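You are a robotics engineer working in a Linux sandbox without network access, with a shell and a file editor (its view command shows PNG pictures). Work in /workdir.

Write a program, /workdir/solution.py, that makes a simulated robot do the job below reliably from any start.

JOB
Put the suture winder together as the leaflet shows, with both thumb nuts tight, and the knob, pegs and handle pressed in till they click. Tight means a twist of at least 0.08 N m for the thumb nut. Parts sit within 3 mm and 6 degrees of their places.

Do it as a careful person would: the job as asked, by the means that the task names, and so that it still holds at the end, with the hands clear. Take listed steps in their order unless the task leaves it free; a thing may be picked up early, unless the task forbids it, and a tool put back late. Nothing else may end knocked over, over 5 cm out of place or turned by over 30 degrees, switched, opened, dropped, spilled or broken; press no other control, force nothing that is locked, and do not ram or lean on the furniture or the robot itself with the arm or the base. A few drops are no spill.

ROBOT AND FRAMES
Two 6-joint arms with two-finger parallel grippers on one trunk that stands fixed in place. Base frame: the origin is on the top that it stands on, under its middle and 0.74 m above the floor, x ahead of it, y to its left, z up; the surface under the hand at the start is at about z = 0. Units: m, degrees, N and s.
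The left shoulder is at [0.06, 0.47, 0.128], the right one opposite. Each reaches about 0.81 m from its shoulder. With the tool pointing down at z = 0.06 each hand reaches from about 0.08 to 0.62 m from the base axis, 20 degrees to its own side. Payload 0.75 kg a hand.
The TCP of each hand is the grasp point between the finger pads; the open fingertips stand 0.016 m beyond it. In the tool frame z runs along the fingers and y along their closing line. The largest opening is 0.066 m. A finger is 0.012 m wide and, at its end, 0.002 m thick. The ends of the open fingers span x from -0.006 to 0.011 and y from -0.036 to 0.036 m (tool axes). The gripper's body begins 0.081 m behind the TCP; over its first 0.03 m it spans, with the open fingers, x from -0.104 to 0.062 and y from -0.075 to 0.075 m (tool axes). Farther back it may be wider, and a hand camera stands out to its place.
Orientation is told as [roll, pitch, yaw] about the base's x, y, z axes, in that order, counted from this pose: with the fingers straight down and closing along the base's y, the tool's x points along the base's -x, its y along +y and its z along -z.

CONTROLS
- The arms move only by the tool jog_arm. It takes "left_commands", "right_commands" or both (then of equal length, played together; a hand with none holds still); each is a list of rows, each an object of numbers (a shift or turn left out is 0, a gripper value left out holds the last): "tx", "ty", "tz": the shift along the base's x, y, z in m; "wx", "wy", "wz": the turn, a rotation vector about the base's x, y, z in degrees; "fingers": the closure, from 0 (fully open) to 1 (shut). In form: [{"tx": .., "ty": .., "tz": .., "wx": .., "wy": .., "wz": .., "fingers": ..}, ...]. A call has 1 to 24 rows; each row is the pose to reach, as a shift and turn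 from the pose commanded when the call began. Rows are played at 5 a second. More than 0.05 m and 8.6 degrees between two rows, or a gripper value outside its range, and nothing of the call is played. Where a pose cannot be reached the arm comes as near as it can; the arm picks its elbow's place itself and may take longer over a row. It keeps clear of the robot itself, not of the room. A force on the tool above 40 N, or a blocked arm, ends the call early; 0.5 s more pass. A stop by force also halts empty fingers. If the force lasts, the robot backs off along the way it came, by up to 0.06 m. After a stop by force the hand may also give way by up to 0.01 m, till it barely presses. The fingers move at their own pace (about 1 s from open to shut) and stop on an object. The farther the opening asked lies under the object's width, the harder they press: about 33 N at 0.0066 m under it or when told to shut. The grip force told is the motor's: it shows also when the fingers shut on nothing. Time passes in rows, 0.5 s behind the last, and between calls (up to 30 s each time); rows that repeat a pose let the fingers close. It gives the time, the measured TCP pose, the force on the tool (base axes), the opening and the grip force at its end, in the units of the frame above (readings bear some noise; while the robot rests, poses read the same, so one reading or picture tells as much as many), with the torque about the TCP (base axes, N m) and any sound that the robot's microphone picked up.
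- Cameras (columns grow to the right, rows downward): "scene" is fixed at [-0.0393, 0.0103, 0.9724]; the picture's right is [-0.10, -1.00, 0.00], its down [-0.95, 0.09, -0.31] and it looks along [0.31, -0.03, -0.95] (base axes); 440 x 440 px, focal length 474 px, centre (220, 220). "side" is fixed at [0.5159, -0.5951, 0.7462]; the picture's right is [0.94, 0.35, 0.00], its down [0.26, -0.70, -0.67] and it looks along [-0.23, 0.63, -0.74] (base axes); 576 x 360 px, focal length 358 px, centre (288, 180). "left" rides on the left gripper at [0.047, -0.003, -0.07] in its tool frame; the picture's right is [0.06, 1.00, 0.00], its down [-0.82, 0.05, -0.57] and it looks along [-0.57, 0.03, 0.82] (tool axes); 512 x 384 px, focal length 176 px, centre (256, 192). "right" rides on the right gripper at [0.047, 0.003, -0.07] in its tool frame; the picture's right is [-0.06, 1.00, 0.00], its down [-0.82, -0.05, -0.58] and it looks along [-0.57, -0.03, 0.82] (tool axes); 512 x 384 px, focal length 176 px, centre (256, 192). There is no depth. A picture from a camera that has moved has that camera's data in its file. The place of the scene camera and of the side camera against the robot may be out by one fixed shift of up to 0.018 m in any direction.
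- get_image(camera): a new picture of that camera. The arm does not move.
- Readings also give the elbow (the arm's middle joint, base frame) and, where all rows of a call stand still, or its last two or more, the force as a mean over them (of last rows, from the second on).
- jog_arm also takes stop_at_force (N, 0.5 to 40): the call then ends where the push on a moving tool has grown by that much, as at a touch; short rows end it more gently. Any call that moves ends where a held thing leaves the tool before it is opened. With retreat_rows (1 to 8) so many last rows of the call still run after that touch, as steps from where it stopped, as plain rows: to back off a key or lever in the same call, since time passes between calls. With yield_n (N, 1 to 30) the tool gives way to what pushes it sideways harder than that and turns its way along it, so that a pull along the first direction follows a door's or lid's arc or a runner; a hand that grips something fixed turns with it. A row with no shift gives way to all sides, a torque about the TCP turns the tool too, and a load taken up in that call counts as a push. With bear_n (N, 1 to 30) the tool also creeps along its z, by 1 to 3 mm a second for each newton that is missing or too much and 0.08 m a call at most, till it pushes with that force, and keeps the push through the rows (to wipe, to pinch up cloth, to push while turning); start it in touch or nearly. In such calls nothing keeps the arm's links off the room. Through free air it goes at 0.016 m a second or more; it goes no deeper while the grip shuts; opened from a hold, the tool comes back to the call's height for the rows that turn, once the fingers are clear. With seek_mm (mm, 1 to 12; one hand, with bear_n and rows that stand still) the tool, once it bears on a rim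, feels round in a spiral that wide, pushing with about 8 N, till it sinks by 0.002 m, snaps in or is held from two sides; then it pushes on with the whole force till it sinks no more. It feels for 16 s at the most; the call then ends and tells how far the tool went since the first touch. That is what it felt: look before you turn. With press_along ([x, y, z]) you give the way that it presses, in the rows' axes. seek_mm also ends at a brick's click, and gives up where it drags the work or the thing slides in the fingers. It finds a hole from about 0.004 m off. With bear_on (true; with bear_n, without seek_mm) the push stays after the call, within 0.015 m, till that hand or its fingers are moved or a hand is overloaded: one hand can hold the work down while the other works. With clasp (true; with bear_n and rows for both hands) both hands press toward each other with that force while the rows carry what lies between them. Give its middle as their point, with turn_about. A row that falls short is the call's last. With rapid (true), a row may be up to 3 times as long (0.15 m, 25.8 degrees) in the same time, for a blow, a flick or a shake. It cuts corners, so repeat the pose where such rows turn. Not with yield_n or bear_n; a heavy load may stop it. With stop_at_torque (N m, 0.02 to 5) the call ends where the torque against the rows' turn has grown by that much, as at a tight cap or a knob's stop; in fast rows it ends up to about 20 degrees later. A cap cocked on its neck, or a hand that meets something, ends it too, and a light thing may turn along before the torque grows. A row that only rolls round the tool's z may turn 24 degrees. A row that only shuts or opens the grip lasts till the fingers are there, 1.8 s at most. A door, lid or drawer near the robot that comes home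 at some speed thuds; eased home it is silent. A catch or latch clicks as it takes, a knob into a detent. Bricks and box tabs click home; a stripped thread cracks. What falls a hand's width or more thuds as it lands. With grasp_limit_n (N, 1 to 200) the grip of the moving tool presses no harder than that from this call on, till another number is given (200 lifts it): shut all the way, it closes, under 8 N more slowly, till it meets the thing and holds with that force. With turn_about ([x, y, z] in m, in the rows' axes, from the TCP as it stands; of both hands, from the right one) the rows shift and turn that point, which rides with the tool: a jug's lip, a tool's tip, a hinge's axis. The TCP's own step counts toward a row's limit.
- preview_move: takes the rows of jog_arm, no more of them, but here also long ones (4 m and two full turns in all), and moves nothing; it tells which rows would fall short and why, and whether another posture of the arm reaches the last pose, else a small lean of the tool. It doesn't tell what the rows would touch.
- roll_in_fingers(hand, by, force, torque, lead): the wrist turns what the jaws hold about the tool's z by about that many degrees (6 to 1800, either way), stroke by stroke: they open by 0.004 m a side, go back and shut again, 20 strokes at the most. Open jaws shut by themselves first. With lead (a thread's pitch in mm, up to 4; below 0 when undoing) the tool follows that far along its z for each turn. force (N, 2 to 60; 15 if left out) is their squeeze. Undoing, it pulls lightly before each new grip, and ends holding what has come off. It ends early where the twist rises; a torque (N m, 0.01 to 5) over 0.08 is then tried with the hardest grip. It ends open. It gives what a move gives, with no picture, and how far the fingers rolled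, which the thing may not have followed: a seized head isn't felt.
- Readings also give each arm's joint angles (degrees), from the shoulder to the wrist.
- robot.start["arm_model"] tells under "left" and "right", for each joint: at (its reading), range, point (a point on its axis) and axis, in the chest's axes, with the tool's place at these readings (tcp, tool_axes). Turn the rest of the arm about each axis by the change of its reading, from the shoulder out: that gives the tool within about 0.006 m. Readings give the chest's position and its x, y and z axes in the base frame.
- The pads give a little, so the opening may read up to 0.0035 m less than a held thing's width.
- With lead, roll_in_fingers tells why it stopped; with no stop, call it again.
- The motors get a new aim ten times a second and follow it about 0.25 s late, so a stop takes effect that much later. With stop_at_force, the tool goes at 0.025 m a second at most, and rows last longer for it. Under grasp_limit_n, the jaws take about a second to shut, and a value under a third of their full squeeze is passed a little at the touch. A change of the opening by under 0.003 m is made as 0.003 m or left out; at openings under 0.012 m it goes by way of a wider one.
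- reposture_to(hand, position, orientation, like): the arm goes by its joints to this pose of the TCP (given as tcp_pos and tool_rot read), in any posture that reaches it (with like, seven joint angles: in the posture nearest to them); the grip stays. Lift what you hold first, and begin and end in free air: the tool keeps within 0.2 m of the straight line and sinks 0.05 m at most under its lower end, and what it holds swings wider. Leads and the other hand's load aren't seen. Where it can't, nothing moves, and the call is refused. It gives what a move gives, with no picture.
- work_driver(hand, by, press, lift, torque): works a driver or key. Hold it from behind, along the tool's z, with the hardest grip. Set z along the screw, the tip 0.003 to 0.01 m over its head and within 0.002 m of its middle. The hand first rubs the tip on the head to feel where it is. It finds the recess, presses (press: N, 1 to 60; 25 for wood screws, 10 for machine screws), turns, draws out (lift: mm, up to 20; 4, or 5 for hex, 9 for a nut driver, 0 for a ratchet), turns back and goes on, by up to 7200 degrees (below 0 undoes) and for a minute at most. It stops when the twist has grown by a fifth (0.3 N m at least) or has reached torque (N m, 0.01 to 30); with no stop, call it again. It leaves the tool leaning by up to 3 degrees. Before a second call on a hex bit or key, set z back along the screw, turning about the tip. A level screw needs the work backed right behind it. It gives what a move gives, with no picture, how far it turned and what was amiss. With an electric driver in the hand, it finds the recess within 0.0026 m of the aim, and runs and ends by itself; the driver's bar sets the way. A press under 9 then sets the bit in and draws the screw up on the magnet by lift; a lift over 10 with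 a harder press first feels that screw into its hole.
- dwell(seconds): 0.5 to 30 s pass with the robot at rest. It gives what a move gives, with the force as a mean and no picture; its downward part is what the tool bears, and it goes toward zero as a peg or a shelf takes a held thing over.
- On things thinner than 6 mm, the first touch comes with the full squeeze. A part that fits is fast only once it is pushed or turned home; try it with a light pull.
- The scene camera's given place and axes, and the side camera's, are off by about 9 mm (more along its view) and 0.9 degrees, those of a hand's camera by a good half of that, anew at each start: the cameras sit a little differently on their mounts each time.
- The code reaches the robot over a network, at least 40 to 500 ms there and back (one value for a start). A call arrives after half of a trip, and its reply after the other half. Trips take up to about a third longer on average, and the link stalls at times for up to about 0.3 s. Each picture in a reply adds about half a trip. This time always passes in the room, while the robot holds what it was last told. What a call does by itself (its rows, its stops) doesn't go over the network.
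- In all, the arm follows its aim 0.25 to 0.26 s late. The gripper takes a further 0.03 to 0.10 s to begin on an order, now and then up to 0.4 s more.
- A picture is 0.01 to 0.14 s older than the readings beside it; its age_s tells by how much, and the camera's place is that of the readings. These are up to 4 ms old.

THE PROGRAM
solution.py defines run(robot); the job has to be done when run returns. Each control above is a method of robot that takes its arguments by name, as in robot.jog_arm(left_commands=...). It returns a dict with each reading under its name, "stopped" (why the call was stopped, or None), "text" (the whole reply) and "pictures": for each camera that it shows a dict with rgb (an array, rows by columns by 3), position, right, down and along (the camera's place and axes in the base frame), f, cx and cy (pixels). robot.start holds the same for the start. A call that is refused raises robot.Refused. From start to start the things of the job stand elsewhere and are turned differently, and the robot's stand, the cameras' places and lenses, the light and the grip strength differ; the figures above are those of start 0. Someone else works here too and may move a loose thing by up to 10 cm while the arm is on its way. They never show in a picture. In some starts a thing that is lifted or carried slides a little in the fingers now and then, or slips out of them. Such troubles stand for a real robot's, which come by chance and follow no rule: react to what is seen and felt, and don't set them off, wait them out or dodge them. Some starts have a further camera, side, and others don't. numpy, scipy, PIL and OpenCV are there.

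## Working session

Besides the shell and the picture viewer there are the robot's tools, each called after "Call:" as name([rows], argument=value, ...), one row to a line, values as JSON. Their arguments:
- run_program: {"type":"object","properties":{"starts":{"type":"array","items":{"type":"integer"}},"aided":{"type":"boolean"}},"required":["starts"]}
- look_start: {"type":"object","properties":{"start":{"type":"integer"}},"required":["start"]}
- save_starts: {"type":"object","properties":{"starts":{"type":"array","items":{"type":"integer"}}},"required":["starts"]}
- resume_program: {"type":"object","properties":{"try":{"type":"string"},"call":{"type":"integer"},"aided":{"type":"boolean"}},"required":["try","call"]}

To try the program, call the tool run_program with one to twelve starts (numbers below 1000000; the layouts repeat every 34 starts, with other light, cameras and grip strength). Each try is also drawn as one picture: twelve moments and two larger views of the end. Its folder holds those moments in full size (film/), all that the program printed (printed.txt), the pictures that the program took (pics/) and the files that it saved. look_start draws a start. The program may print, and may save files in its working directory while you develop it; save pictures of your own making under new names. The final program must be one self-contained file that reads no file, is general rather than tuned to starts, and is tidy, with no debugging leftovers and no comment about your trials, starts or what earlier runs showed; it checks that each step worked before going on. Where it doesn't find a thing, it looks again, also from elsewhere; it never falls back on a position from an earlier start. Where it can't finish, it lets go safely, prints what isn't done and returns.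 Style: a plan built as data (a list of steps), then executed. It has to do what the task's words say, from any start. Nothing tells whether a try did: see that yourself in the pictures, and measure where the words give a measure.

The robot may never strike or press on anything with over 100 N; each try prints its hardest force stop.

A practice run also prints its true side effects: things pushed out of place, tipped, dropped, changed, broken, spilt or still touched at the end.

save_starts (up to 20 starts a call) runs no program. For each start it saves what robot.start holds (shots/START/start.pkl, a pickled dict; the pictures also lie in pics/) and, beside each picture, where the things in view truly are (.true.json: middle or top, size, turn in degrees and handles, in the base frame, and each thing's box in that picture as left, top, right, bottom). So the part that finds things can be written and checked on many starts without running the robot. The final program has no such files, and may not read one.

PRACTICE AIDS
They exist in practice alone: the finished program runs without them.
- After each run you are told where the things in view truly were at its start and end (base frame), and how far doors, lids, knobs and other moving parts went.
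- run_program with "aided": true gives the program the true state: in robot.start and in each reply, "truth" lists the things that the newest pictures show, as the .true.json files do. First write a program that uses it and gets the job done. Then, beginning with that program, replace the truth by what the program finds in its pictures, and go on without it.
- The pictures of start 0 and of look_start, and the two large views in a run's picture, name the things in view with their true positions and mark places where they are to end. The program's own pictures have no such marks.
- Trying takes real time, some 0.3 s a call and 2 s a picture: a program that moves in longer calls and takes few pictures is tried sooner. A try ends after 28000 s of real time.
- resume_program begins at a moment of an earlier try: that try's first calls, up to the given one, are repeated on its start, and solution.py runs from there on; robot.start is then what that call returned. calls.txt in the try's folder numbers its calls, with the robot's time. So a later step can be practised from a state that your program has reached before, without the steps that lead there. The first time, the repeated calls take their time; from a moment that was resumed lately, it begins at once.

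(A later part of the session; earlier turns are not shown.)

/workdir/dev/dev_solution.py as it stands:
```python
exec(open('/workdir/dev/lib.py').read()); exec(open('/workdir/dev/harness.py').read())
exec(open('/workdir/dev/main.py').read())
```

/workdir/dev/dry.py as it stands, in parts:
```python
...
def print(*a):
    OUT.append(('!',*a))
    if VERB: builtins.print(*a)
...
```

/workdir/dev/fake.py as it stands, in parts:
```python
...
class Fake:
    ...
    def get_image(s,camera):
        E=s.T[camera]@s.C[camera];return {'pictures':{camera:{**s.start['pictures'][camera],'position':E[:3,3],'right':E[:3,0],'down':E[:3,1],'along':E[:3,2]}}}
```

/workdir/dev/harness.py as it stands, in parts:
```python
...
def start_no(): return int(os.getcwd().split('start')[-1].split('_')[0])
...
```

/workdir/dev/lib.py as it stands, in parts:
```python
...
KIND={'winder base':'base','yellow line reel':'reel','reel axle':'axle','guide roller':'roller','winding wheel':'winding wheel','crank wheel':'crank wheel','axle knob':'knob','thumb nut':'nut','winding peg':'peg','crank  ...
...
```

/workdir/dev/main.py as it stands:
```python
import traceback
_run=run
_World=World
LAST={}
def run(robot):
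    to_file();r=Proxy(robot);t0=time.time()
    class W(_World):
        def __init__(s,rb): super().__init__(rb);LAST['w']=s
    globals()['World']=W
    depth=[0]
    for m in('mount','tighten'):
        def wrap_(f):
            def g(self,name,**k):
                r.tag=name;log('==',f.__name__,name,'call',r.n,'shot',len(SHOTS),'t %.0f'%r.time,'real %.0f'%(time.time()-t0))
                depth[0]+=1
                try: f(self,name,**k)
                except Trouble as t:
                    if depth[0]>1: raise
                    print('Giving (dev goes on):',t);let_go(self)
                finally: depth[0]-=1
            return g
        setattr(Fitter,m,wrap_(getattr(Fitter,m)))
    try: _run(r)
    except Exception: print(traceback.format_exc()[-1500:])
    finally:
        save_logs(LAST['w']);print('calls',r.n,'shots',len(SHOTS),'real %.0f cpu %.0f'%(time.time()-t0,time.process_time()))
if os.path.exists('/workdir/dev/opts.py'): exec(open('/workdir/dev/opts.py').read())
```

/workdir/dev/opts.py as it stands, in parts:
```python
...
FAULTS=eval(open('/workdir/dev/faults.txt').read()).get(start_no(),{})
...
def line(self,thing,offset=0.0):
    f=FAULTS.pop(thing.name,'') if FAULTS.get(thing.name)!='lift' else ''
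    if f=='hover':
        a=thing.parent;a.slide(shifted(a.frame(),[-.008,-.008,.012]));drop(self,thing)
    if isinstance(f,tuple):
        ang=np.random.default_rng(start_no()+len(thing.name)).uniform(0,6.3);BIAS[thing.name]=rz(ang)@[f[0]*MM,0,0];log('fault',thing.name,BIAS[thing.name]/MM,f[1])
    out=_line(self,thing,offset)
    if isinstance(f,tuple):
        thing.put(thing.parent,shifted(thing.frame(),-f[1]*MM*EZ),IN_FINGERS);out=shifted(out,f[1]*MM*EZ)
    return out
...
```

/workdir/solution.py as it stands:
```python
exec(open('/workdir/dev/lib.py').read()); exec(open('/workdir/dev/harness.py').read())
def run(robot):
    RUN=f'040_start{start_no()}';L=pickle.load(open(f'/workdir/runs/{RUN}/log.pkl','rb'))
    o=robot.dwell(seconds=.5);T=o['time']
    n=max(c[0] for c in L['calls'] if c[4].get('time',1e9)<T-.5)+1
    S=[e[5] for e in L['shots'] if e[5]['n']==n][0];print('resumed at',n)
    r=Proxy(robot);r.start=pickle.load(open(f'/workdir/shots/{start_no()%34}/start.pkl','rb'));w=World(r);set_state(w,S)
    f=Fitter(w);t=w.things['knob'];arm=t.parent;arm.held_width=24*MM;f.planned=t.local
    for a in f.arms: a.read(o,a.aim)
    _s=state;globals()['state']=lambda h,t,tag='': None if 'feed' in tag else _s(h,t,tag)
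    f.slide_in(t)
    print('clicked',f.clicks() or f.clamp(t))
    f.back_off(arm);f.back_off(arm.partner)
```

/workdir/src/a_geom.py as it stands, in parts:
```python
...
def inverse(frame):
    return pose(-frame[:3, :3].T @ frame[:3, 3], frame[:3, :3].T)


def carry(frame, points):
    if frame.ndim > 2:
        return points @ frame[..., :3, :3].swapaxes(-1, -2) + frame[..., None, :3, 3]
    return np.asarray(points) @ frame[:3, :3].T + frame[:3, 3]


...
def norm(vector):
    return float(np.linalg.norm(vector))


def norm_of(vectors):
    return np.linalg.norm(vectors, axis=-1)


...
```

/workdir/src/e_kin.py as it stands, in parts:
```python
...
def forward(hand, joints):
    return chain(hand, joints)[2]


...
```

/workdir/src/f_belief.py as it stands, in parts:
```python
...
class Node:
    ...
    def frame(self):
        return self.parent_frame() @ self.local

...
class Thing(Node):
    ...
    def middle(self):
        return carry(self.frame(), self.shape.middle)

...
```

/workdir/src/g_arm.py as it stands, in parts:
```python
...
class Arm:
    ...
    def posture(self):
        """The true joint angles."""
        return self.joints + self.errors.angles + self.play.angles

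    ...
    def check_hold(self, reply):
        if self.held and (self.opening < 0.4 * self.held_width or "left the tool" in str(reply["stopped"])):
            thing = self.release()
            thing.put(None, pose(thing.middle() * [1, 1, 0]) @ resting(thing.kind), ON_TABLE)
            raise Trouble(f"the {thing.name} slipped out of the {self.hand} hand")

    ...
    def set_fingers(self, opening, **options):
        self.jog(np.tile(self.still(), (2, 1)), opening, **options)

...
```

```bash
cd /workdir && cat src/h3_eyes.py; sed -n 1,66p src/h_world.py; sed -n 90,256p src/h_world.py
```

```text
# ---------------------------------------------------------------- looking about

# Points on the left half of the table (x, y) and the way the camera faces there; the right arm mirrors them.
SWEEPS = (((0.52, 0.27, 0), (0.3, 0.27, 0), (0.08, 0.25, 0), (0.15, 0.02, -90), (0.42, 0.02, -90)),
          ((0.45, 0.42, 60), (0.3, 0.1, 180), (0.0, 0.2, -150), (-0.17, 0.3, -130), (-0.15, 0.1, -120)))
BASE_VIEWS = ((-90, 0), (0, 30), (170, 15), (60, 30))
SURVEY_RANGE, BASE_RANGE, CLOSE_RANGE = 0.42, 0.25, 0.16


class Eyes:
    def __init__(self, world):
        self.world, self.things, self.arms = world, world.things, list(world.arms.values())

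    def view(self, arm, point, distance, facing=None, lean=15):
        """A list with the picture of a point from some distance; empty if the arm can't get there."""
        facing = None if facing is None else facing * SIDES[arm.hand] * DEG
        posture = self.world.viewpoint(arm, point, distance, facing, lean * DEG)
        if posture is None:
            return []
        try:
            self.world.bring(arm, posture, None if arm.held else FULL_OPENING)
        except Trouble as trouble:
            print(f"Skipping a view: {trouble}.")
            return []
        return [self.world.shoot(arm)]

    def sweep(self, spots):
        return [shot for arm in self.arms for x, y, facing in spots
                for shot in self.view(arm, np.array([x, y * SIDES[arm.hand], 0]), SURVEY_RANGE, facing, 0)]

    def close_view(self, point, distance=CLOSE_RANGE, **options):
        for arm in sorted(self.arms, key=lambda arm: norm(point - SHOULDERS[arm.hand])):
            if shots := self.view(arm, point, distance, **options):
                return shots
        return []

    def search(self, shots, names):
        """Looks for things in some pictures; gives the names of those that aren't there."""
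        finder = Finder(self.world, shots, [self.things[name] for name in names])
        return [name for name in names if not finder.find(self.things[name])]

    def look_round(self):
        """Finds the base, calibrates both arms on it, and finds everything else."""
        world, base = self.world, self.things["base"]
        for arm in self.arms:
            tool = arm.frame()
            outward = (tool[:3, 3] - SHOULDERS[arm.hand]) * [1, 1, 0]
            high = SHOULDERS[arm.hand] + min(norm(outward), 0.38) * unit(outward) + 0.21 * EZ
            arm.take_aim(backward(arm.hand, pose(high, tool[:3, :3])))
        shots, sweeps = self.sweep(SWEEPS[0]), list(SWEEPS[1:])

        def insist(names):
            while (names := self.search(shots, names)) and sweeps:
                shots.extend(self.sweep(sweeps.pop()))
            return names

        if insist(["base"]):
            raise Trouble("the base is nowhere to be seen")
        Finder(world, shots, [base]).calibrate()
        insist(["leaflet"])
        shots += [shot for arm in self.arms for facing, lean in BASE_VIEWS
                  for shot in self.view(arm, base.middle(), BASE_RANGE, facing, lean)]
        if len(Finder(world, shots, [base]).calibrate()) < len(self.arms):
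            raise Trouble("the hand cameras can't make out the base")
        for name in insist([name for name in THINGS if name != "base"]):
            print(f"The {name} hasn't been seen yet.")
        self.find_pegs()

    def find_pegs(self):
        """The pegs are thin and mirror what is round them, so their block gets a closer look."""
        block = self.things["block"]
        shots = [shot for facing in (-90, 0) * block.known
                 for shot in self.close_view(block.middle() + 0.03 * EZ, 0.19, facing=facing)]
        for shot in shots:
            self.world.track(shot, block, 0.2 * ON_TABLE)
        self.search(shots, [name for name, kind in THINGS.items() if kind == "peg"])

    def glance(self, arm):
        """Takes a picture and checks the calibration on the landmarks in it; gives those that are in place too."""
        shot = self.world.shoot(arm)
        landmarks = [self.things[name] for name in LANDMARKS if self.things[name].known]
        return shot, [thing for thing in landmarks if self.world.track(shot, thing, 0 * ON_TABLE, ON_TABLE)]

    def moved(self, shot):
        """Names of the large things that fill a good part of a picture and don't lie on its edges."""
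        names = []
        for thing in (self.things[name] for name in (*LANDMARKS, "leaflet") if self.things[name].known):
            found = self.world.outline_fit(shot, thing)
            if found.points > 80 and found.share < 0.3:
                names.append(thing.name)
        return names

    def find_holes(self, wheel):
        """Looks from two sides how a wheel on its stud is turned."""
        shots = [shot for facing in (-90, 30) for shot in self.close_view(wheel.middle(), facing=facing, lean=0)]
        if any("base" in self.moved(shot) for shot in shots):
            self.locate(self.things["base"])
        elif shots:
            finder = Finder(self.world, shots, [wheel])
            frame = nearest_turn(wheel.kind, finder.keyed(wheel, wheel.frame(), finder.scans), wheel.frame())
            log("   holes", difference(frame, wheel.frame())[5] / DEG)
            wheel.put(wheel.parent, frame, spread_of(0.3, (0.2, 0.2, 4)))
            finder.refine(wheel, finder.scans)

    def look_at(self, thing):
        """A close picture of where a thing is believed to be, from another side each time."""
        facing, thing.looks = 110 * thing.looks if thing.looks else None, thing.looks + 1
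        shots = self.close_view(thing.middle().clip(None, [1, 1, 0.07]), max(CLOSE_RANGE, 1.5 * thing.shape.radius),
                                facing=facing)
        for shot in shots:
            if names := self.moved(shot):
                self.search(shots, names)
        return shots

    def locate(self, thing, places=()):
        """Makes sure where a thing is: looks closely where it was, then round that spot, then all over."""
        def round_spot(distance, lean):
            spot = thing.middle() * [1, 1, 0]
            return [shot for facing in (-90, 90) * thing.known
                    for shot in self.close_view(spot, distance, facing=facing, lean=lean)]

        wider = [functools.partial(round_spot, 0.25, 15), functools.partial(round_spot, 0.36, 0)]
        wider += [functools.partial(self.sweep, spots) for spots in SWEEPS]
        hosts, shots = [self.things[NESTS[thing.kind][0]]] if thing.kind in NESTS else [], []
        for _ in range(4):
            if thing.known:
                aimed, close = thing.middle(), self.look_at(thing)
                shots += close
                if close and Finder(self.world, close, [thing]).find(thing, places):
                    if norm(thing.middle() - aimed) < 0.05:
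                        return
                    continue
            while wider:
                shots += wider.pop(0)()
                self.search(shots, [host.name for host in hosts])
                if Finder(self.world, shots, [thing]).find(thing, places):
                    break
            else:
                break
        thing.letdowns.clear()
        raise Trouble(f"the {thing.name} is nowhere to be seen")


# ---------------------------------------------------------------- looking

THINGS = {"base": "base", "leaflet": "leaflet", "rest": "rest", "block": "block", "reel": "reel", "axle": "axle",
          "knob": "knob", "roller": "roller", "winding wheel": "winding wheel", "crank wheel": "crank wheel",
          "first nut": "nut", "second nut": "nut", "handle": "handle", "first peg": "peg", "second peg": "peg"}
PARKED = {hand: backward(hand, at_mm(300, 440 * side, 330, TOOL_DOWN)) for hand, side in SIDES.items()}
FIXTURES = Shape(lathe("mask", [(58, 0), (58, 25), (40, 70), (26, 90), (26, 900)])
                 + [solid for x, y, _ in SHOULDERS.values() for solid in
                    lathe("mask", [(105, 0), (105, 40), (80, 80), (70, 190)], (x / MM, y / MM, 0))
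                    + box("mask", (x / MM - 200, x / MM), (y / MM - 70, y / MM + 70), (0, 80))])
SWEEP = np.array([1, 1, 1, 0.5, 0.5, 0.3])
LANDMARKS = ("base", "rest", "block")
ON_TABLE = spread_of((3, 3, 0.15), (0.05, 0.05, 3))


@dataclass(eq=False)
class Shot:
    """A hand camera's picture with the arm's state when it was taken."""
    arm: Arm
    picture: Picture
    joints: np.ndarray
    opening: float
    robot_parts: list

    def fresh(self):
        return self.joints is self.arm.joints

    def posture(self):
        return self.joints + self.arm.errors.angles + self.fresh() * self.arm.play.angles

    def frame(self):
        return forward(self.arm.hand, self.posture()) @ self.arm.camera.local

    def motion(self, point):
        arm, out = self.arm, np.zeros((6, len(self.arm.belief.covariance)))
        out[:, arm.errors.slot] = jacobian(arm.hand, self.posture(), point)
        out[:, arm.play.slot] = self.fresh() * out[:, arm.errors.slot]
        out[:, arm.camera.slot] = arm.camera.own_motion(point, forward(arm.hand, self.posture()))
        return out

    def noise(self, thing):
        """What a fit may be off by; a thing's distance is only as good as the model's size."""
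        noise = spread_of(0.1, 0.05) if self.fresh() else spread_of(0.7, 0.12)
        ray = carry(inverse(self.frame()), thing.middle()) * 0.2 * MM / thing.shape.radius
        return noise + np.pad(np.outer(ray, ray), (0, 3))


def shortest_way(lengths, passable):
    """The stops on the shortest way from stop 0 to stop 1; a link is only checked when a way needs it."""
    passable = functools.cache(passable)
    for _ in range(1200):
        before, way = dijkstra(lengths, indices=0, return_predecessors=True)[1], [1]
        while way[-1] > 0:
            way.append(int(before[way[-1]]))
        if way[-1] < 0:
            break
        blocked = [link for link in zip(way, way[1:]) if not passable(*sorted(link))]
        if not blocked:
            return way[-2::-1]
        for link in blocked:
            lengths[link] = lengths[link[::-1]] = 0
    return []


        return [(Balls(np.vstack(balls)), np.eye(4)), (FIXTURES, np.eye(4)), (fingers_at(other.opening), other.frame())]

    def shoot(self, arm):
        picture = Picture(self.robot.get_image(camera=arm.hand)["pictures"][arm.hand])
        arm.moved_to(backward(arm.hand, picture.told @ inverse(arm.told_mount)))
        shot = Shot(arm, picture, arm.joints, arm.opening, self.robot_parts(arm))
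        pixels = np.mgrid[8:picture.size[0]:12, 8:picture.size[1]:12].reshape(2, -1).T
        depth, paint = cast(self.bodies(shot), picture.rays(pixels))
        colours = picture.smooth[pixels[:, 1], pixels[:, 0]][(paint == PAINT["table"]) & (depth < 0.6)]
        colours = colours[(abs(hue(colours) - PAINT_MEAN[PAINT["table"]]) < [0.8, 0.17, 0.17]).all(1)]
        if len(colours) > 60:
            arm.gains = TABLE_COLOUR / np.median(colours[colours[:, 1] >= np.median(colours[:, 1])], axis=0)
        picture.balance(arm.gains)
        return shot

    def outline_fit(self, shot, thing, guess=None):
        """Fits a thing's outline to the picture, near where it is believed to be or near a guess."""
        view = inverse(shot.frame())
        start, doubt = view @ thing.frame(), self.belief.doubt(thing, shot) + shot.noise(thing)
        if guess is not None:
            start, doubt = view @ guess, spread_of((4, 4, 10), 3)
        found = fit(shot.picture, thing.shape, start, doubt, self.bodies(shot, [thing]))
        found.pull += found.information @ difference(start, view @ thing.frame())
        return found

    def believe(self, shot, thing, found, least_share=0.5):
        if found.share >= least_share:
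            self.belief.update(thing, shot, found, shot.noise(thing))
        return found.share >= least_share

    def measure(self, shot, thing):
        """Believes what a picture shows of a thing if its outline lies well on the edges."""
        return self.believe(shot, thing, self.outline_fit(shot, thing))

    def track(self, shot, thing, doubt, far_doubt=None):
        """Measures a thing that may have shifted by about `doubt` or, if that fits much better, by far more."""
        thing.loosen(doubt)
        found = self.outline_fit(shot, thing)
        self.shares = round(found.share, 2)  # dev
        if found.points > 12 and found.share < 0.8:
            covariance = self.belief.covariance.copy()
            thing.loosen(15 * doubt if far_doubt is None else far_doubt)
            far = self.outline_fit(shot, thing)
            self.shares = (round(found.share, 2), round(far.share, 2))  # dev
            if far.share > max(found.share + 0.15, 0.55 if far_doubt is None else 0.7):
                log("   shifted", thing.name, self.shares, difference(far.frame, found.frame) / U6)
                return self.believe(shot, thing, far)
            self.belief.covariance = covariance
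        return self.believe(shot, thing, found)

    def turn_round(self, shot, thing):
        """Believes a lying part to be the other way round if its outline fits clearly better so; tells if it is."""
        frame = thing.frame()
        pivot = pose(carry(frame, np.array(LOOKS[thing.kind].anchor) * MM))
        turned = pivot @ pose(rotation=rz(np.pi)) @ inverse(pivot) @ frame
        *shares, share = [self.outline_fit(shot, thing, guess).share for guess in (None, frame, turned)]
        log("   ends", np.array(shares), share)
        if abs(frame[2, 2]) < 0.5 and share > max(max(shares) + 0.12, 0.7):
            thing.put(None, turned, ON_TABLE)
            thing.ends_known, thing.letdowns = True, []
            return True
        return False

    def measure_fingers(self, shot):
        arm = shot.arm
        found = fit(shot.picture, fingers_at(shot.opening), inverse(arm.camera.local),
                    self.belief.doubt(arm.fingers, arm.camera), [])
        if found.share < 0.8:
            return False
        self.belief.update(arm.fingers, arm.camera, found)
        return True

    # ------------------------------------------------------------ getting about

    def obstacles(self, arm, without=(), other_at=None):
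        """What an arm must keep clear of; as long as the leaflet isn't found, that is all under its height."""
        points = [thing.points() for thing in self.known() if thing not in without and thing is not arm.held]
        if not self.things["leaflet"].known:
            roof = np.mgrid[-0.5:0.8:0.02, -0.7:0.7:0.02, 0.275:0.28].reshape(3, -1).T
            points.append(roof[norm_of(roof - SHOULDERS[arm.hand]) > 0.33])
        other = arm.partner
        middles, radii = arm_balls(other.hand, other.posture() if other_at is None else other_at, other.balls())
        small = radii < 0.011
        return Obstacles(np.vstack(points + [middles[small]]), np.c_[middles, radii + 0.012][~small])

    def route(self, arm, goal, obstacles, opening, room):
        """Postures that take the arm to goal with room to spare: the shortest way over a map of possible stops."""
        start, balls = arm.posture(), arm.balls(opening)

        def gaps(postures):
            return obstacles.gaps(*arm_balls(arm.hand, postures, balls), far=0.03)

        ends, end_tools = gaps(np.array([start, goal])), forward(arm.hand, np.array([start, goal]))

        def spare(postures):
            """Near the ends of the way there need be no more room than at the ends."""
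            apart = cdist(forward(arm.hand, postures)[:, :3, 3], end_tools[:, :3, 3])
            return gaps(postures) - np.minimum(room, (np.minimum(0.6 * ends, ends - 0.001) + 0.15 * apart).min(1))

        def free(a, b):
            way = np.linspace(a, b, 2 + int(abs((b - a) * SWEEP).max() / (1.5 * DEG)))
            return all(spare(way[::stride]).min() >= 0 for stride in (6, 1))

        if free(start, goal):
            return [goal]
        chance, stops = np.random.default_rng(len(arm.trail)), arm.trail[-30:]
        for tool, posture in zip(end_tools, (start, goal)):
            ways = np.vstack([EZ, -tool[:3, 2], 0.6 * (rz(np.arange(6) * 60 * DEG) @ [1, 0, 1])])
            stops += list(backward(arm.hand, shifted(tool, np.vstack([0.05 * ways, 0.12 * ways[:2]]))))
            stops += list(posture + np.outer((8, 18, 32, 50), [0, -1, 0.15, 0, 0.3, 0]) * DEG)
        stops += [np.r_[waist, np.radians([-8, elbow, 0, wrist, roll])] for waist in np.linspace(start[0], goal[0], 5)
                  for elbow, wrist in ((78, 100), (55, 118)) for roll in (-90, 0, 90)]
        for count in (0, 60, 300):
            stops += list(start + chance.random((count, 1)) * (goal - start) + chance.normal(size=(count, 6)) * 0.35)
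            places = np.array([stop for stop in stops if leeway(stop) > 0] + [start])
            places = np.vstack([start, goal, places[spare(places) >= 0]])
            if way := shortest_way(cdist(places * SWEEP, places * SWEEP) + 0.05, lambda a, b: free(*places[[a, b]])):
                return places[way]
        return None

    def travel(self, arm, goal, opening=None):
        """Takes the arm to a posture by a free way."""
        for attempt in range(3):
            widest, obstacles = max(arm.opening, opening or 0), self.obstacles(arm)
            ways = (self.route(arm, goal, obstacles, widest, room) for room in (0.022, 0.012))
            way = next((way for way in ways if way is not None), None)
            if way is None:
                raise Trouble(f"there is no free way for the {arm.hand} arm")
            arm.trail += list(way)
            try:
                return arm.follow(way, (0.03 if arm.held else 0.045) / (1 + attempt), opening)
            except Stopped:
                if attempt == 2:
                    raise

    def park(self, arm):
        if abs(PARKED[arm.hand] - arm.posture()).max() > 5 * DEG:
            self.travel(arm, PARKED[arm.hand])

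    def bring(self, arm, goal, opening=None):
        """Takes an arm to a posture with the other one out of its way."""
        self.park(arm.partner)
        self.travel(arm, goal, opening)

    def viewpoint(self, arm, point, distance, facing=None, lean=0.0):
        """A free posture from which the hand's camera sees a point, looking along `facing` if it can."""
        turns = rz(np.radians(np.arange(0, 360, 20)))
        leans = np.radians([0, 15, 30, 45])
        rotations = (turns[:, None, None] @ ry(leans)[:, None] @ turns.swapaxes(1, 2)[:, None, None]
                     @ turns @ TOOL_DOWN)
        rotations, tilts = rotations.reshape(-1, 3, 3), np.tile(np.repeat(leans, len(turns)), len(turns))
        sight = arm.camera.local[:3, 3] + distance * unit([-0.2, 0, 1])
        postures = backward(arm.hand, pose(point - rotations @ sight, rotations))
        if facing is None:
            costs = 0.2 * abs(postures - arm.posture()).sum(1)
        else:
            costs = np.linalg.norm(rotations[:, :2, 0] + [np.cos(facing), np.sin(facing)], axis=1)
        costs = costs + 2 * abs(tilts - lean)
        usable = np.flatnonzero(leeway(postures) > 4 * DEG)
        obstacles = self.obstacles(arm, other_at=PARKED[arm.partner.hand])
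        order = usable[np.argsort(costs[usable])]
        for first in range(0, min(len(order), 240), 12):
            batch = postures[order[first:first + 12]]
            free = obstacles.gaps(*arm_balls(arm.hand, batch, arm.balls(FULL_OPENING)), far=0.03) > 0.02
            if free.any():
                return batch[free][0]
        return None
```

```bash
cd /workdir && cat >> dev/opts.py <<'E'
_follow2=Arm.follow
def follow2(self,postures,pace=.04,opening=None,learn=True):
    t=self.held
    if t and FAULTS.get(t.name)=='carry' and pace>.025 and norm(t.middle()[:2]-forward(self.hand,np.atleast_2d(postures)[-1])[:2,3])>.05:
        del FAULTS[t.name];way=np.vstack([self.posture(),postures]);way=np.vstack([np.linspace(a,b,30) for a,b in zip(way,way[1:])])
        P=forward(self.hand,way)[:,:3,3];s=np.r_[0,np.cumsum(norm_of(np.diff(P,axis=0)))]
        u=np.random.default_rng(start_no()*31+len(t.name)).uniform(.35,1);k=max(1,int(np.searchsorted(s,u*s[-1])))
        _follow2(self,way[1:k+1],pace,None,False);at=t.middle();self.set_fingers(min(self.opening+12*MM,FULL_OPENING));self.robot.dwell(seconds=1.0)
        T=[x for x in self.robot.get_image(camera='scene').get('truth',[]) if KIND[x['name']]==t.kind]
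        x=min(T,key=lambda x:norm(np.array(x['centre'])-at)) if T else None;B=inverse(LAST['w'].things['base'].frame())
        print('The fault: dropping',t.name,(carry(B,at)/MM).round(),'->',x and ((carry(B,x['centre'])/MM).round(),(np.array(x['centre'])/MM).round(),x['tilt']))
        self.check_hold({'stopped':'left the tool'})
    return _follow2(self,postures,pace,opening,learn)
Arm.follow=follow2
E
python3 - <<'E'
P=('winding wheel','crank wheel','first nut','second nut')
open('/workdir/dev/faults.txt','w').write(repr({s:{'only':P,**{p:'carry' for p in P}} for s in range(1,13)}))
E
sed -i "s/f=FAULTS.pop(thing.name,'') if FAULTS.get(thing.name)!='lift' else ''/f=FAULTS.pop(thing.name,'') if FAULTS.get(thing.name) not in('lift','carry') else ''/" dev/opts.py; cp dev/dev_solution.py solution.py
```

```text
(no output)
```

Call:
run_program(starts=[1,2,3,4,5,6,7,8], aided=true)

```text
start 1: the program ran to its end; ended at 490 s after 288 calls; force stops 0; side effects: none; picture: runs/052_start1/film.png
truly, at the start (base frame, m): winder base middle [0.351, 0.006, 0.04], turned -98.0 degrees; yellow line reel middle [0.41, 0.369, 0.055], turned -49.0 degrees; reel axle middle [0.319, 0.392, 0.022], turned -169.0 degrees; guide roller middle [0.217, 0.171, 0.01], turned 59.0 degrees; winding wheel middle [0.122, 0.062, 0.014], turned 81.0 degrees; crank wheel middle [0.046, -0.157, 0.014], turned -132.0 degrees; axle knob middle [0.323, 0.317, 0.022], turned -178.0 degrees; thumb nut middle [0.175, -0.241, 0.006], turned -93.0 degrees; thumb nut middle [0.328, -0.405, 0.006], turned -163.0 degrees; winding peg middle [0.346, -0.204, 0.038], turned -107.0 degrees; winding peg middle [0.334, -0.247, 0.038], turned -107.0 degrees; crank handle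 middle [0.156, -0.147, 0.008], turned -154.0 degrees; peg block middle [0.333, -0.247, 0.009], turned -107.0 degrees; spool rest middle [0.37, 0.368, 0.017], turned -88.0 degrees; leaflet middle [0.583, 0.008, 0.133], turned -91.0 degrees
truly, at the end (base frame, m): winder base middle [0.351, 0.006, 0.04], turned -98.0 degrees; yellow line reel middle [0.41, 0.369, 0.055], turned -49.0 degrees; reel axle middle [0.319, 0.392, 0.022], turned -169.0 degrees; guide roller middle [0.217, 0.171, 0.01], turned 59.0 degrees; winding wheel middle [0.312, -0.019, 0.032], turned 86.0 degrees; crank wheel middle [0.351, -0.086, 0.032], turned -93.0 degrees; axle knob middle [0.323, 0.317, 0.022], turned -178.0 degrees; thumb nut middle [0.351, -0.087, 0.059], turned -174.0 degrees; thumb nut middle [0.313, -0.019, 0.053], turned -165.0 degrees; winding peg middle [0.346, -0.204, 0.038], turned -107.0 degrees; winding peg middle [0.334, -0.247, 0.038], turned -107.0 degrees; crank handle middle [0.156, -0.147, 0.008], turned -154.0 degrees; spool rest middle [0.37, 0.368, 0.017], turned -88.0 degrees; peg block middle [0.333, -0.247, 0.009], turned -107.0 degrees
The fault: dropping winding wheel [   0. -139.   82.] -> (array([   1., -141.,   14.]), array([213.,  25.,  14.]), 0)
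Mishap with the winding wheel: the winding wheel slipped out of the right hand.
The fault: dropping crank wheel [ 88. -33.  84.] -> (array([ 98., -35.,  38.]), array([306., -85.,  38.]), 17)
Mishap with the crank wheel: the crank wheel slipped out of the right hand.
Mishap with the crank wheel: the crank wheel isn't where it was seen.
The fault: dropping first nut [ 76.   0. 100.] -> (array([ 48., -23.,  44.]), array([324., -36.,  44.]), 53)
Mishap with the first nut: the first nut slipped out of the right hand.
Mishap with the first nut: the first nut isn't where it was seen.
The fault: dropping second nut [97.  5. 74.] -> (array([ 32., -36.,  53.]), array([313., -19.,  53.]), 177)
Mishap with the second nut: the second nut slipped out of the right hand.
calls 288 shots 80 real 308 cpu 45

start 2: the program ran to its end; ended at 763 s after 361 calls; force stops 0; side effects: none; picture: runs/052_start2/film.png
truly, at the start (base frame, m): winder base middle [0.314, -0.003, 0.04], turned -86.0 degrees; yellow line reel middle [0.328, 0.254, 0.055], turned -48.0 degrees; reel axle middle [0.237, 0.275, 0.022], turned -168.0 degrees; guide roller middle [0.155, 0.317, 0.01], turned 47.0 degrees; winding wheel middle [0.374, -0.419, 0.014], turned -110.0 degrees; crank wheel middle [0.063, -0.12, 0.014], turned -155.0 degrees; axle knob middle [0.242, 0.201, 0.022], turned -177.0 degrees; thumb nut middle [0.129, -0.252, 0.006], turned 11.0 degrees; thumb nut middle [0.581, -0.297, 0.006], turned -111.0 degrees; winding peg middle [0.41, -0.215, 0.038], turned -92.0 degrees; winding peg middle [0.408, -0.26, 0.038], turned -92.0 degrees; crank handle middle [0.218, -0.219, 0.008], turned -113.0 degrees; spool rest middle [0.288, 0.252, 0.017], turned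 -87.0 degrees; leaflet middle [0.532, 0.105, 0.133], turned -91.0 degrees; peg block middle [0.408, -0.26, 0.009], turned -92.0 degrees
truly, at the end (base frame, m): winder base middle [0.314, -0.003, 0.04], turned -86.0 degrees; yellow line reel middle [0.328, 0.254, 0.055], turned -48.0 degrees; reel axle middle [0.237, 0.275, 0.022], turned -168.0 degrees; guide roller middle [0.155, 0.317, 0.01], turned 47.0 degrees; winding wheel middle [0.382, -0.158, 0.016], turned 90.0 degrees; crank wheel middle [0.333, -0.095, 0.032], turned -86.0 degrees; axle knob middle [0.242, 0.201, 0.022], turned -177.0 degrees; thumb nut middle [0.333, -0.095, 0.053], turned 41.0 degrees; thumb nut middle [0.281, -0.036, 0.059], turned -109.0 degrees; winding peg middle [0.411, -0.218, 0.038], turned -92.0 degrees; winding peg middle [0.409, -0.26, 0.038], turned -94.0 degrees; crank handle middle [0.218, -0.219, 0.008], turned -113.0 degrees; spool rest middle [0.288, 0.252, 0.017], turned -87.0 degrees; peg block middle [0.41, -0.26, 0.009], turned -94.0 degrees
The fault: dropping winding wheel [218.  75. 115.] -> (array([171.,  43.,  15.]), array([ 372., -172.,   16.]), 177)
Mishap with the winding wheel: the winding wheel slipped out of the right hand.
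Mishap with the winding wheel: the winding wheel isn't where it was seen.
Mishap with the winding wheel: the fingers didn't shut squarely on the winding wheel.
Mishap with the winding wheel: the fingers didn't shut squarely on the winding wheel.
Mishap with the winding wheel: the winding wheel is nowhere to be seen.
Mishap with the winding wheel: the winding wheel isn't where it was seen.
Mishap with the winding wheel: the fingers didn't shut squarely on the winding wheel.
Giving (dev goes on): the winding wheel won't go into its place
The fault: dropping crank wheel [ 77. -70.  98.] -> (array([ 78., -73.,  28.]), array([251., -86.,  28.]), 0)
Mishap with the crank wheel: the crank wheel slipped out of the right hand.
Mishap with the crank wheel: the crank wheel isn't where it was seen.
Mishap with the first nut: the first nut slipped out of the right hand.
Mishap with the second nut: the second nut isn't where it was seen.
The fault: dropping second nut [ 92. -14.  72.] -> (array([ 84., -54.,  25.]), array([273., -90.,  25.]), 90)
Mishap with the second nut: the second nut slipped out of the right hand.
calls 361 shots 106 real 430 cpu 62

start 3: the program ran to its end; ended at 621 s after 357 calls; force stops 1, the hardest at 41 N; side effects: none; picture: runs/052_start3/film.png
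truly, at the start (base frame, m): winder base middle [0.345, 0.009, 0.04], turned -85.0 degrees; yellow line reel middle [0.428, 0.32, 0.055], turned -55.0 degrees; reel axle middle [0.339, 0.351, 0.022], turned -175.0 degrees; guide roller middle [0.198, -0.123, 0.01], turned 66.0 degrees; winding wheel middle [0.453, -0.228, 0.014], turned -114.0 degrees; crank wheel middle [0.497, -0.383, 0.014], turned -15.0 degrees; axle knob middle [0.336, 0.277, 0.022], turned 176.0 degrees; thumb nut middle [0.118, -0.277, 0.006], turned -16.0 degrees; thumb nut middle [0.342, -0.224, 0.006], turned 110.0 degrees; winding peg middle [0.217, -0.191, 0.038], turned -63.0 degrees; winding peg middle [0.237, -0.231, 0.038], turned -63.0 degrees; crank handle middle [0.386, -0.359, 0.008], turned -80.0 degrees; peg block middle [0.237, -0.231, 0.009], turned -63.0 degrees; leaflet middle [0.633, -0.008, 0.133], turned -89.0 degrees; spool rest middle [0.388, 0.322, 0.017], turned -94.0 degrees
truly, at the end (base frame, m): winder base middle [0.345, 0.009, 0.04], turned -85.0 degrees; yellow line reel middle [0.428, 0.32, 0.055], turned -55.0 degrees; reel axle middle [0.339, 0.351, 0.022], turned -175.0 degrees; guide roller middle [0.182, -0.108, 0.01], turned 64.0 degrees; winding wheel middle [0.313, -0.023, 0.032], turned 95.0 degrees; crank wheel middle [0.366, -0.081, 0.032], turned -83.0 degrees; axle knob middle [0.336, 0.277, 0.022], turned 176.0 degrees; thumb nut middle [0.365, -0.082, 0.053], turned -138.0 degrees; thumb nut middle [0.313, -0.024, 0.059], turned -27.0 degrees; winding peg middle [0.217, -0.192, 0.038], turned -63.0 degrees; winding peg middle [0.237, -0.232, 0.038], turned -63.0 degrees; crank handle middle [0.386, -0.359, 0.008], turned -80.0 degrees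; spool rest middle [0.388, 0.322, 0.017], turned -94.0 degrees; peg block middle [0.237, -0.232, 0.009], turned -63.0 degrees
Mishap with the winding wheel: the winding wheel isn't where it was seen.
Mishap with the winding wheel: the winding wheel slipped out of the right hand.
The fault: dropping crank wheel [115.  22. 107.] -> (array([122.,  23.,  49.]), array([ 382., -110.,   49.]), 42)
Mishap with the crank wheel: the crank wheel slipped out of the right hand.
Mishap with the crank wheel: the crank wheel isn't where it was seen.
Mishap with the crank wheel: the right arm stopped in row 4 (right hand): the force on the tool passed its limit at 41 N (the readings are from after the stop); the commanded pose is now the measured one.
Mishap with the crank wheel: the crank wheel is nowhere to be seen.
Mishap with the crank wheel: the crank wheel isn't where it was seen.
The fault: dropping first nut [131. -13.  76.] -> (array([139., -23.,  25.]), array([ 337., -131.,   25.]), 90)
Mishap with the first nut: the first nut slipped out of the right hand.
The fault: dropping second nut [ 131. -148.   78.] -> (array([ 151., -130.,    6.]), array([ 231., -153.,    6.]), 180)
Mishap with the second nut: the second nut slipped out of the right hand.
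calls 357 shots 109 real 391 cpu 61

start 4: the program ran to its end; ended at 479 s after 270 calls; force stops 0; side effects: none; picture: runs/052_start4/film.png
truly, at the start (base frame, m): winder base middle [0.406, -0.024, 0.04], turned -101.0 degrees; yellow line reel middle [0.433, 0.325, 0.055], turned -43.0 degrees; reel axle middle [0.341, 0.338, 0.022], turned -163.0 degrees; guide roller middle [0.211, -0.061, 0.01], turned -115.0 degrees; winding wheel middle [0.47, -0.319, 0.014], turned 48.0 degrees; crank wheel middle [0.183, -0.142, 0.014], turned 73.0 degrees; axle knob middle [0.352, 0.264, 0.022], turned -172.0 degrees; thumb nut middle [0.193, -0.279, 0.006], turned 41.0 degrees; thumb nut middle [0.143, 0.025, 0.006], turned 125.0 degrees; winding peg middle [0.316, -0.267, 0.038], turned -91.0 degrees; winding peg middle [0.315, -0.312, 0.038], turned -91.0 degrees; crank handle middle [0.247, -0.307, 0.008], turned 131.0 degrees; peg block middle [0.315, -0.312, 0.009], turned -91.0 degrees; spool rest middle [0.394, 0.32, 0.017], turned -82.0 degrees; leaflet middle [0.632, -0.015, 0.133], turned -90.0 degrees
truly, at the end (base frame, m): winder base middle [0.406, -0.024, 0.04], turned -101.0 degrees; yellow line reel middle [0.433, 0.325, 0.055], turned -43.0 degrees; reel axle middle [0.341, 0.338, 0.022], turned -163.0 degrees; guide roller middle [0.211, -0.061, 0.01], turned -115.0 degrees; winding wheel middle [0.366, -0.046, 0.032], turned -101.0 degrees; crank wheel middle [0.4, -0.117, 0.032], turned -100.0 degrees; axle knob middle [0.352, 0.264, 0.022], turned -172.0 degrees; thumb nut middle [0.366, -0.046, 0.059], turned 39.0 degrees; thumb nut middle [0.4, -0.117, 0.053], turned -29.0 degrees; winding peg middle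 [0.316, -0.267, 0.038], turned -91.0 degrees; winding peg middle [0.315, -0.312, 0.038], turned -91.0 degrees; crank handle middle [0.247, -0.307, 0.008], turned 131.0 degrees; peg block middle [0.315, -0.312, 0.009], turned -91.0 degrees; spool rest middle [0.394, 0.32, 0.017], turned -82.0 degrees
Mishap with the winding wheel: the winding wheel slipped out of the right hand.
Mishap with the crank wheel: the crank wheel slipped out of the right hand.
Mishap with the crank wheel: the crank wheel slipped out of the right hand.
Mishap with the first nut: the first nut isn't where it was seen.
The fault: dropping first nut [ 30. -35.  70.] -> (array([ 32., -35.,  59.]), array([366., -46.,  59.]), 0)
Mishap with the first nut: the first nut slipped out of the right hand.
The fault: dropping second nut [92.  6. 78.] -> (array([70., -4., 38.]), array([393., -89.,  38.]), 180)
Mishap with the second nut: the second nut slipped out of the right hand.
calls 270 shots 77 real 275 cpu 46

start 5: the program ran to its end; ended at 461 s after 283 calls; force stops 0; side effects: none; picture: runs/052_start5/film.png
truly, at the start (base frame, m): winder base middle [0.255, -0.032, 0.04], turned 102.0 degrees; yellow line reel middle [0.286, 0.266, 0.055], turned -33.0 degrees; reel axle middle [0.193, 0.262, 0.022], turned -153.0 degrees; guide roller middle [0.406, 0.091, 0.01], turned 26.0 degrees; winding wheel middle [0.448, -0.04, 0.014], turned -171.0 degrees; crank wheel middle [0.428, -0.44, 0.014], turned -161.0 degrees; axle knob middle [0.218, 0.192, 0.022], turned -162.0 degrees; thumb nut middle [0.157, -0.249, 0.006], turned 17.0 degrees; thumb nut middle [0.573, -0.257, 0.006], turned 37.0 degrees; winding peg middle [0.429, -0.26, 0.038], turned -70.0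 degrees; crank handle middle [0.268, -0.295, 0.008], turned -64.0 degrees; spool rest middle [0.248, 0.254, 0.017], turned -72.0 degrees; peg block middle [0.444, -0.303, 0.009], turned -70.0 degrees; leaflet middle [0.632, -0.015, 0.133], turned -90.0 degrees
truly, at the end (base frame, m): winder base middle [0.255, -0.032, 0.04], turned 102.0 degrees; yellow line reel middle [0.286, 0.266, 0.055], turned -33.0 degrees; reel axle middle [0.193, 0.262, 0.022], turned -153.0 degrees; guide roller middle [0.406, 0.091, 0.01], turned 26.0 degrees; winding wheel middle [0.283, 0.005, 0.032], turned 102.0 degrees; crank wheel middle [0.224, 0.056, 0.032], turned 101.0 degrees; axle knob middle [0.218, 0.192, 0.022], turned -162.0 degrees; thumb nut middle [0.284, 0.005, 0.053], turned 28.0 degrees; thumb nut middle [0.224, 0.055, 0.053], turned 81.0 degrees; winding peg middle [0.429, -0.26, 0.038], turned -70.0 degrees; winding peg middle [0.444, -0.303, 0.038], turned -70.0 degrees; crank handle middle [0.268, -0.295, 0.008], turned -64.0 degrees; spool rest middle [0.248, 0.254, 0.017], turned -72.0 degrees; peg block middle [0.444, -0.303, 0.009], turned -70.0 degrees
The fault: dropping winding wheel [ -21. -131.  104.] -> (array([ -40., -132.,   15.]), array([392., -46.,  14.]), 0)
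Mishap with the winding wheel: the winding wheel slipped out of the right hand.
The fault: dropping crank wheel [ 13. -63.  91.] -> (array([ -14., -121.,   22.]), array([375., -23.,  21.]), 11)
Mishap with the crank wheel: the crank wheel slipped out of the right hand.
Mishap with the crank wheel: the crank wheel isn't where it was seen.
The fault: dropping first nut [-91.  64. 108.] -> (array([-85., 178.,   6.]), array([  97., -155.,    6.]), 180)
Mishap with the first nut: the first nut slipped out of the right hand.
The fault: dropping second nut [ -30. -144.  107.] -> (array([ -16., -144.,   12.]), array([397., -20.,  11.]), 90)
Mishap with the second nut: the second nut slipped out of the right hand.
calls 283 shots 77 real 267 cpu 44

start 6: the program ran to its end; ended at 534 s after 247 calls; force stops 0; side effects: none; picture: runs/052_start6/film.png
truly, at the start (base frame, m): winder base middle [0.35, -0.018, 0.04], turned -73.0 degrees; yellow line reel middle [0.399, 0.28, 0.055], turned -66.0 degrees; reel axle middle [0.319, 0.328, 0.022], turned 174.0 degrees; guide roller middle [0.18, 0.187, 0.01], turned 55.0 degrees; winding wheel middle [0.104, -0.022, 0.014], turned -177.0 degrees; crank wheel middle [0.07, -0.235, 0.014], turned -145.0 degrees; axle knob middle [0.301, 0.255, 0.022], turned 165.0 degrees; thumb nut middle [0.517, -0.293, 0.006], turned -159.0 degrees; thumb nut middle [0.461, -0.466, 0.006], turned 48.0 degrees; winding peg middle [0.363, -0.246, 0.038], turned -98.0 degrees; winding peg middle [0.356, -0.291, 0.038], turned -98.0 degrees; crank handle middle [0.204, -0.278, 0.008], turned 142.0 degrees; spool rest middle [0.361, 0.29, 0.017], turned -105.0 degrees; leaflet middle [0.611, -0.029, 0.133], turned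 -90.0 degrees; peg block middle [0.356, -0.291, 0.009], turned -98.0 degrees
truly, at the end (base frame, m): winder base middle [0.35, -0.018, 0.04], turned -73.0 degrees; yellow line reel middle [0.399, 0.28, 0.055], turned -66.0 degrees; reel axle middle [0.319, 0.328, 0.022], turned 174.0 degrees; guide roller middle [0.18, 0.187, 0.01], turned 55.0 degrees; winding wheel middle [0.325, -0.057, 0.032], turned -74.0 degrees; crank wheel middle [0.387, -0.103, 0.032], turned -76.0 degrees; axle knob middle [0.301, 0.255, 0.022], turned 165.0 degrees; thumb nut middle [0.387, -0.103, 0.053], turned -40.0 degrees; thumb nut middle [0.325, -0.057, 0.053], turned 6.0 degrees; winding peg middle [0.363, -0.246, 0.038], turned -98.0 degrees; winding peg middle [0.356, -0.291, 0.038], turned -98.0 degrees; crank handle middle [0.204, -0.278, 0.008], turned 142.0 degrees; peg block middle [0.356, -0.291, 0.009], turned -98.0 degrees; spool rest middle [0.361, 0.29, 0.017], turned -105.0 degrees
The fault: dropping winding wheel [ 15. -66. 115.] -> (array([ 14., -85.,  28.]), array([278., -56.,  28.]), 6)
Mishap with the winding wheel: the winding wheel slipped out of the right hand.
Mishap with the crank wheel: the crank wheel slipped out of the right hand.
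The fault: dropping first nut [288.  27.  68.] -> (array([310.,  75.,   8.]), array([ 517., -293.,    6.]), 0)
Mishap with the first nut: the first nut slipped out of the right hand.
Mishap with the first nut: the first nut isn't where it was seen.
The fault: dropping second nut [106.  18.  79.] -> (array([ 28., -40.,  53.]), array([325., -57.,  53.]), 180)
Mishap with the second nut: the second nut slipped out of the right hand.
calls 247 shots 73 real 300 cpu 40

start 7: the program ran to its end; ended at 511 s after 259 calls; force stops 0; side effects: none; picture: runs/052_start7/film.png
truly, at the start (base frame, m): winder base middle [0.233, 0.009, 0.04], turned 169.0 degrees; yellow line reel middle [0.291, 0.284, 0.055], turned -31.0 degrees; reel axle middle [0.198, 0.277, 0.022], turned -151.0 degrees; guide roller middle [0.424, -0.024, 0.01], turned -88.0 degrees; winding wheel middle [0.564, -0.346, 0.014], turned 60.0 degrees; crank wheel middle [0.385, -0.425, 0.014], turned 135.0 degrees; axle knob middle [0.225, 0.207, 0.022], turned -160.0 degrees; thumb nut middle [0.275, -0.21, 0.006], turned 160.0 degrees; thumb nut middle [0.287, -0.159, 0.006], turned -104.0 degrees; winding peg middle [0.369, -0.172, 0.038], turned -79.0 degrees; winding peg middle [0.377, -0.216, 0.038], turned -79.0 degrees; crank handle middle [0.207, -0.279, 0.008], turned -136.0 degrees; peg block middle [0.377, -0.216, 0.009], turned -79.0 degrees; spool rest middle [0.254, 0.27, 0.017], turned -70.0 degrees; leaflet middle [0.611, -0.026, 0.133], turned -95.0 degrees
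truly, at the end (base frame, m): winder base middle [0.233, 0.009, 0.04], turned 169.0 degrees; yellow line reel middle [0.291, 0.284, 0.055], turned -31.0 degrees; reel axle middle [0.198, 0.277, 0.022], turned -151.0 degrees; guide roller middle [0.424, -0.024, 0.01], turned -88.0 degrees; winding wheel middle [0.21, 0.05, 0.032], turned 169.0 degrees; crank wheel middle [0.14, 0.016, 0.032], turned 168.0 degrees; axle knob middle [0.225, 0.207, 0.022], turned -160.0 degrees; thumb nut middle [0.21, 0.049, 0.059], turned 162.0 degrees; thumb nut middle [0.14, 0.015, 0.059], turned -175.0 degrees; winding peg middle [0.369, -0.172, 0.038], turned -79.0 degrees; winding peg middle [0.377, -0.216, 0.038], turned -79.0 degrees; crank handle middle [0.207, -0.279, 0.008], turned -136.0 degrees; spool rest middle [0.254, 0.27, 0.017], turned -70.0 degrees; peg block middle [0.377, -0.216, 0.009], turned -79.0 degrees
The fault: dropping winding wheel [-307.  193.  173.] -> (array([-274.,  196.,   15.]), array([ 463., -240.,   14.]), 0)
Mishap with the winding wheel: the winding wheel slipped out of the right hand.
The fault: dropping crank wheel [ -0.  56. 114.] -> (array([ 1., 52., 28.]), array([222., -44.,  28.]), 0)
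Mishap with the crank wheel: the crank wheel slipped out of the right hand.
Mishap with the crank wheel: the crank wheel isn't where it was seen.
The fault: dropping first nut [ 8. 17. 64.] -> (array([ 9., 15., 20.]), array([222.,  -6.,  20.]), 0)
Mishap with the first nut: the first nut slipped out of the right hand.
The fault: dropping second nut [28. 45. 64.] -> (array([35., 43., 20.]), array([191., -28.,  20.]), 0)
Mishap with the second nut: the second nut slipped out of the right hand.
Mishap with the second nut: the second nut isn't where it was seen.
calls 259 shots 76 real 308 cpu 47

start 8: the program ran to its end; ended at 706 s after 381 calls; force stops 0; side effects: none; picture: runs/052_start8/film.png
truly, at the start (base frame, m): winder base middle [0.366, -0.032, 0.04], turned -89.0 degrees; yellow line reel middle [0.387, 0.235, 0.055], turned -62.0 degrees; reel axle middle [0.304, 0.278, 0.022], turned 178.0 degrees; guide roller middle [0.494, -0.061, 0.01], turned -45.0 degrees; winding wheel middle [0.441, -0.246, 0.014], turned -90.0 degrees; crank wheel middle [0.335, -0.284, 0.014], turned -68.0 degrees; axle knob middle [0.291, 0.204, 0.022], turned 169.0 degrees; thumb nut middle [0.148, -0.068, 0.006], turned -96.0 degrees; thumb nut middle [0.224, -0.106, 0.006], turned 72.0 degrees; winding peg middle [0.235, -0.216, 0.038], turned -102.0 degrees; winding peg middle [0.226, -0.26, 0.038], turned -102.0 degrees; crank handle middle [0.556, -0.414, 0.008], turned -30.0 degrees; spool rest middle [0.348, 0.243, 0.017], turned -101.0 degrees; peg block middle [0.226, -0.26, 0.009], turned -102.0 degrees; leaflet middle [0.633, -0.068, 0.133], turned -91.0 degrees
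truly, at the end (base frame, m): winder base middle [0.366, -0.032, 0.04], turned -89.0 degrees; yellow line reel middle [0.387, 0.235, 0.055], turned -62.0 degrees; reel axle middle [0.304, 0.278, 0.022], turned 178.0 degrees; guide roller middle [0.494, -0.061, 0.01], turned -45.0 degrees; winding wheel middle [0.332, -0.063, 0.032], turned -89.0 degrees; crank wheel middle [0.379, -0.124, 0.032], turned -91.0 degrees; axle knob middle [0.291, 0.204, 0.022], turned 169.0 degrees; thumb nut middle [0.027, 0.342, 0.011], turned -81.0 degrees; thumb nut middle [0.332, -0.063, 0.053], turned 88.0 degrees; winding peg middle [0.235, -0.216, 0.038], turned -102.0 degrees; winding peg middle [0.226, -0.26, 0.038], turned -102.0 degrees; crank handle middle [0.556, -0.414, 0.008], turned -30.0 degrees; peg block middle [0.226, -0.26, 0.009], turned -102.0 degrees; spool rest middle [0.348, 0.243, 0.017], turned -101.0 degrees
The fault: dropping winding wheel [114.  23. 106.] -> (array([126.,  20.,  51.]), array([ 396., -152.,   51.]), 40)
Mishap with the winding wheel: the winding wheel slipped out of the right hand.
Mishap with the winding wheel: the winding wheel isn't where it was seen.
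The fault: dropping crank wheel [161.  11.  88.] -> (array([179.,   3.,  21.]), array([ 380., -206.,   22.]), 13)
Mishap with the crank wheel: the crank wheel slipped out of the right hand.
Mishap with the crank wheel: the crank wheel isn't where it was seen.
The fault: dropping first nut [ 34. -56.  70.] -> (array([  37., -170.,    6.]), array([203., -68.,   6.]), 180)
Mishap with the first nut: the first nut slipped out of the right hand.
The fault: dropping second nut [ 47. -80.  96.] -> (array([ 35., -42.,  53.]), array([332., -63.,  53.]), 178)
Mishap with the second nut: the second nut slipped out of the right hand.
Mishap with the second nut: the left arm fell short.
Mishap with the second nut: the left arm fell short.
Mishap with the second nut: the left arm fell short.
Mishap with the second nut: the second nut is nowhere to be seen.
Mishap with the second nut: the left arm fell short.
Mishap with the second nut: the left arm fell short.
Giving (dev goes on): the second nut won't go into its place
calls 381 shots 110 real 405 cpu 69
```

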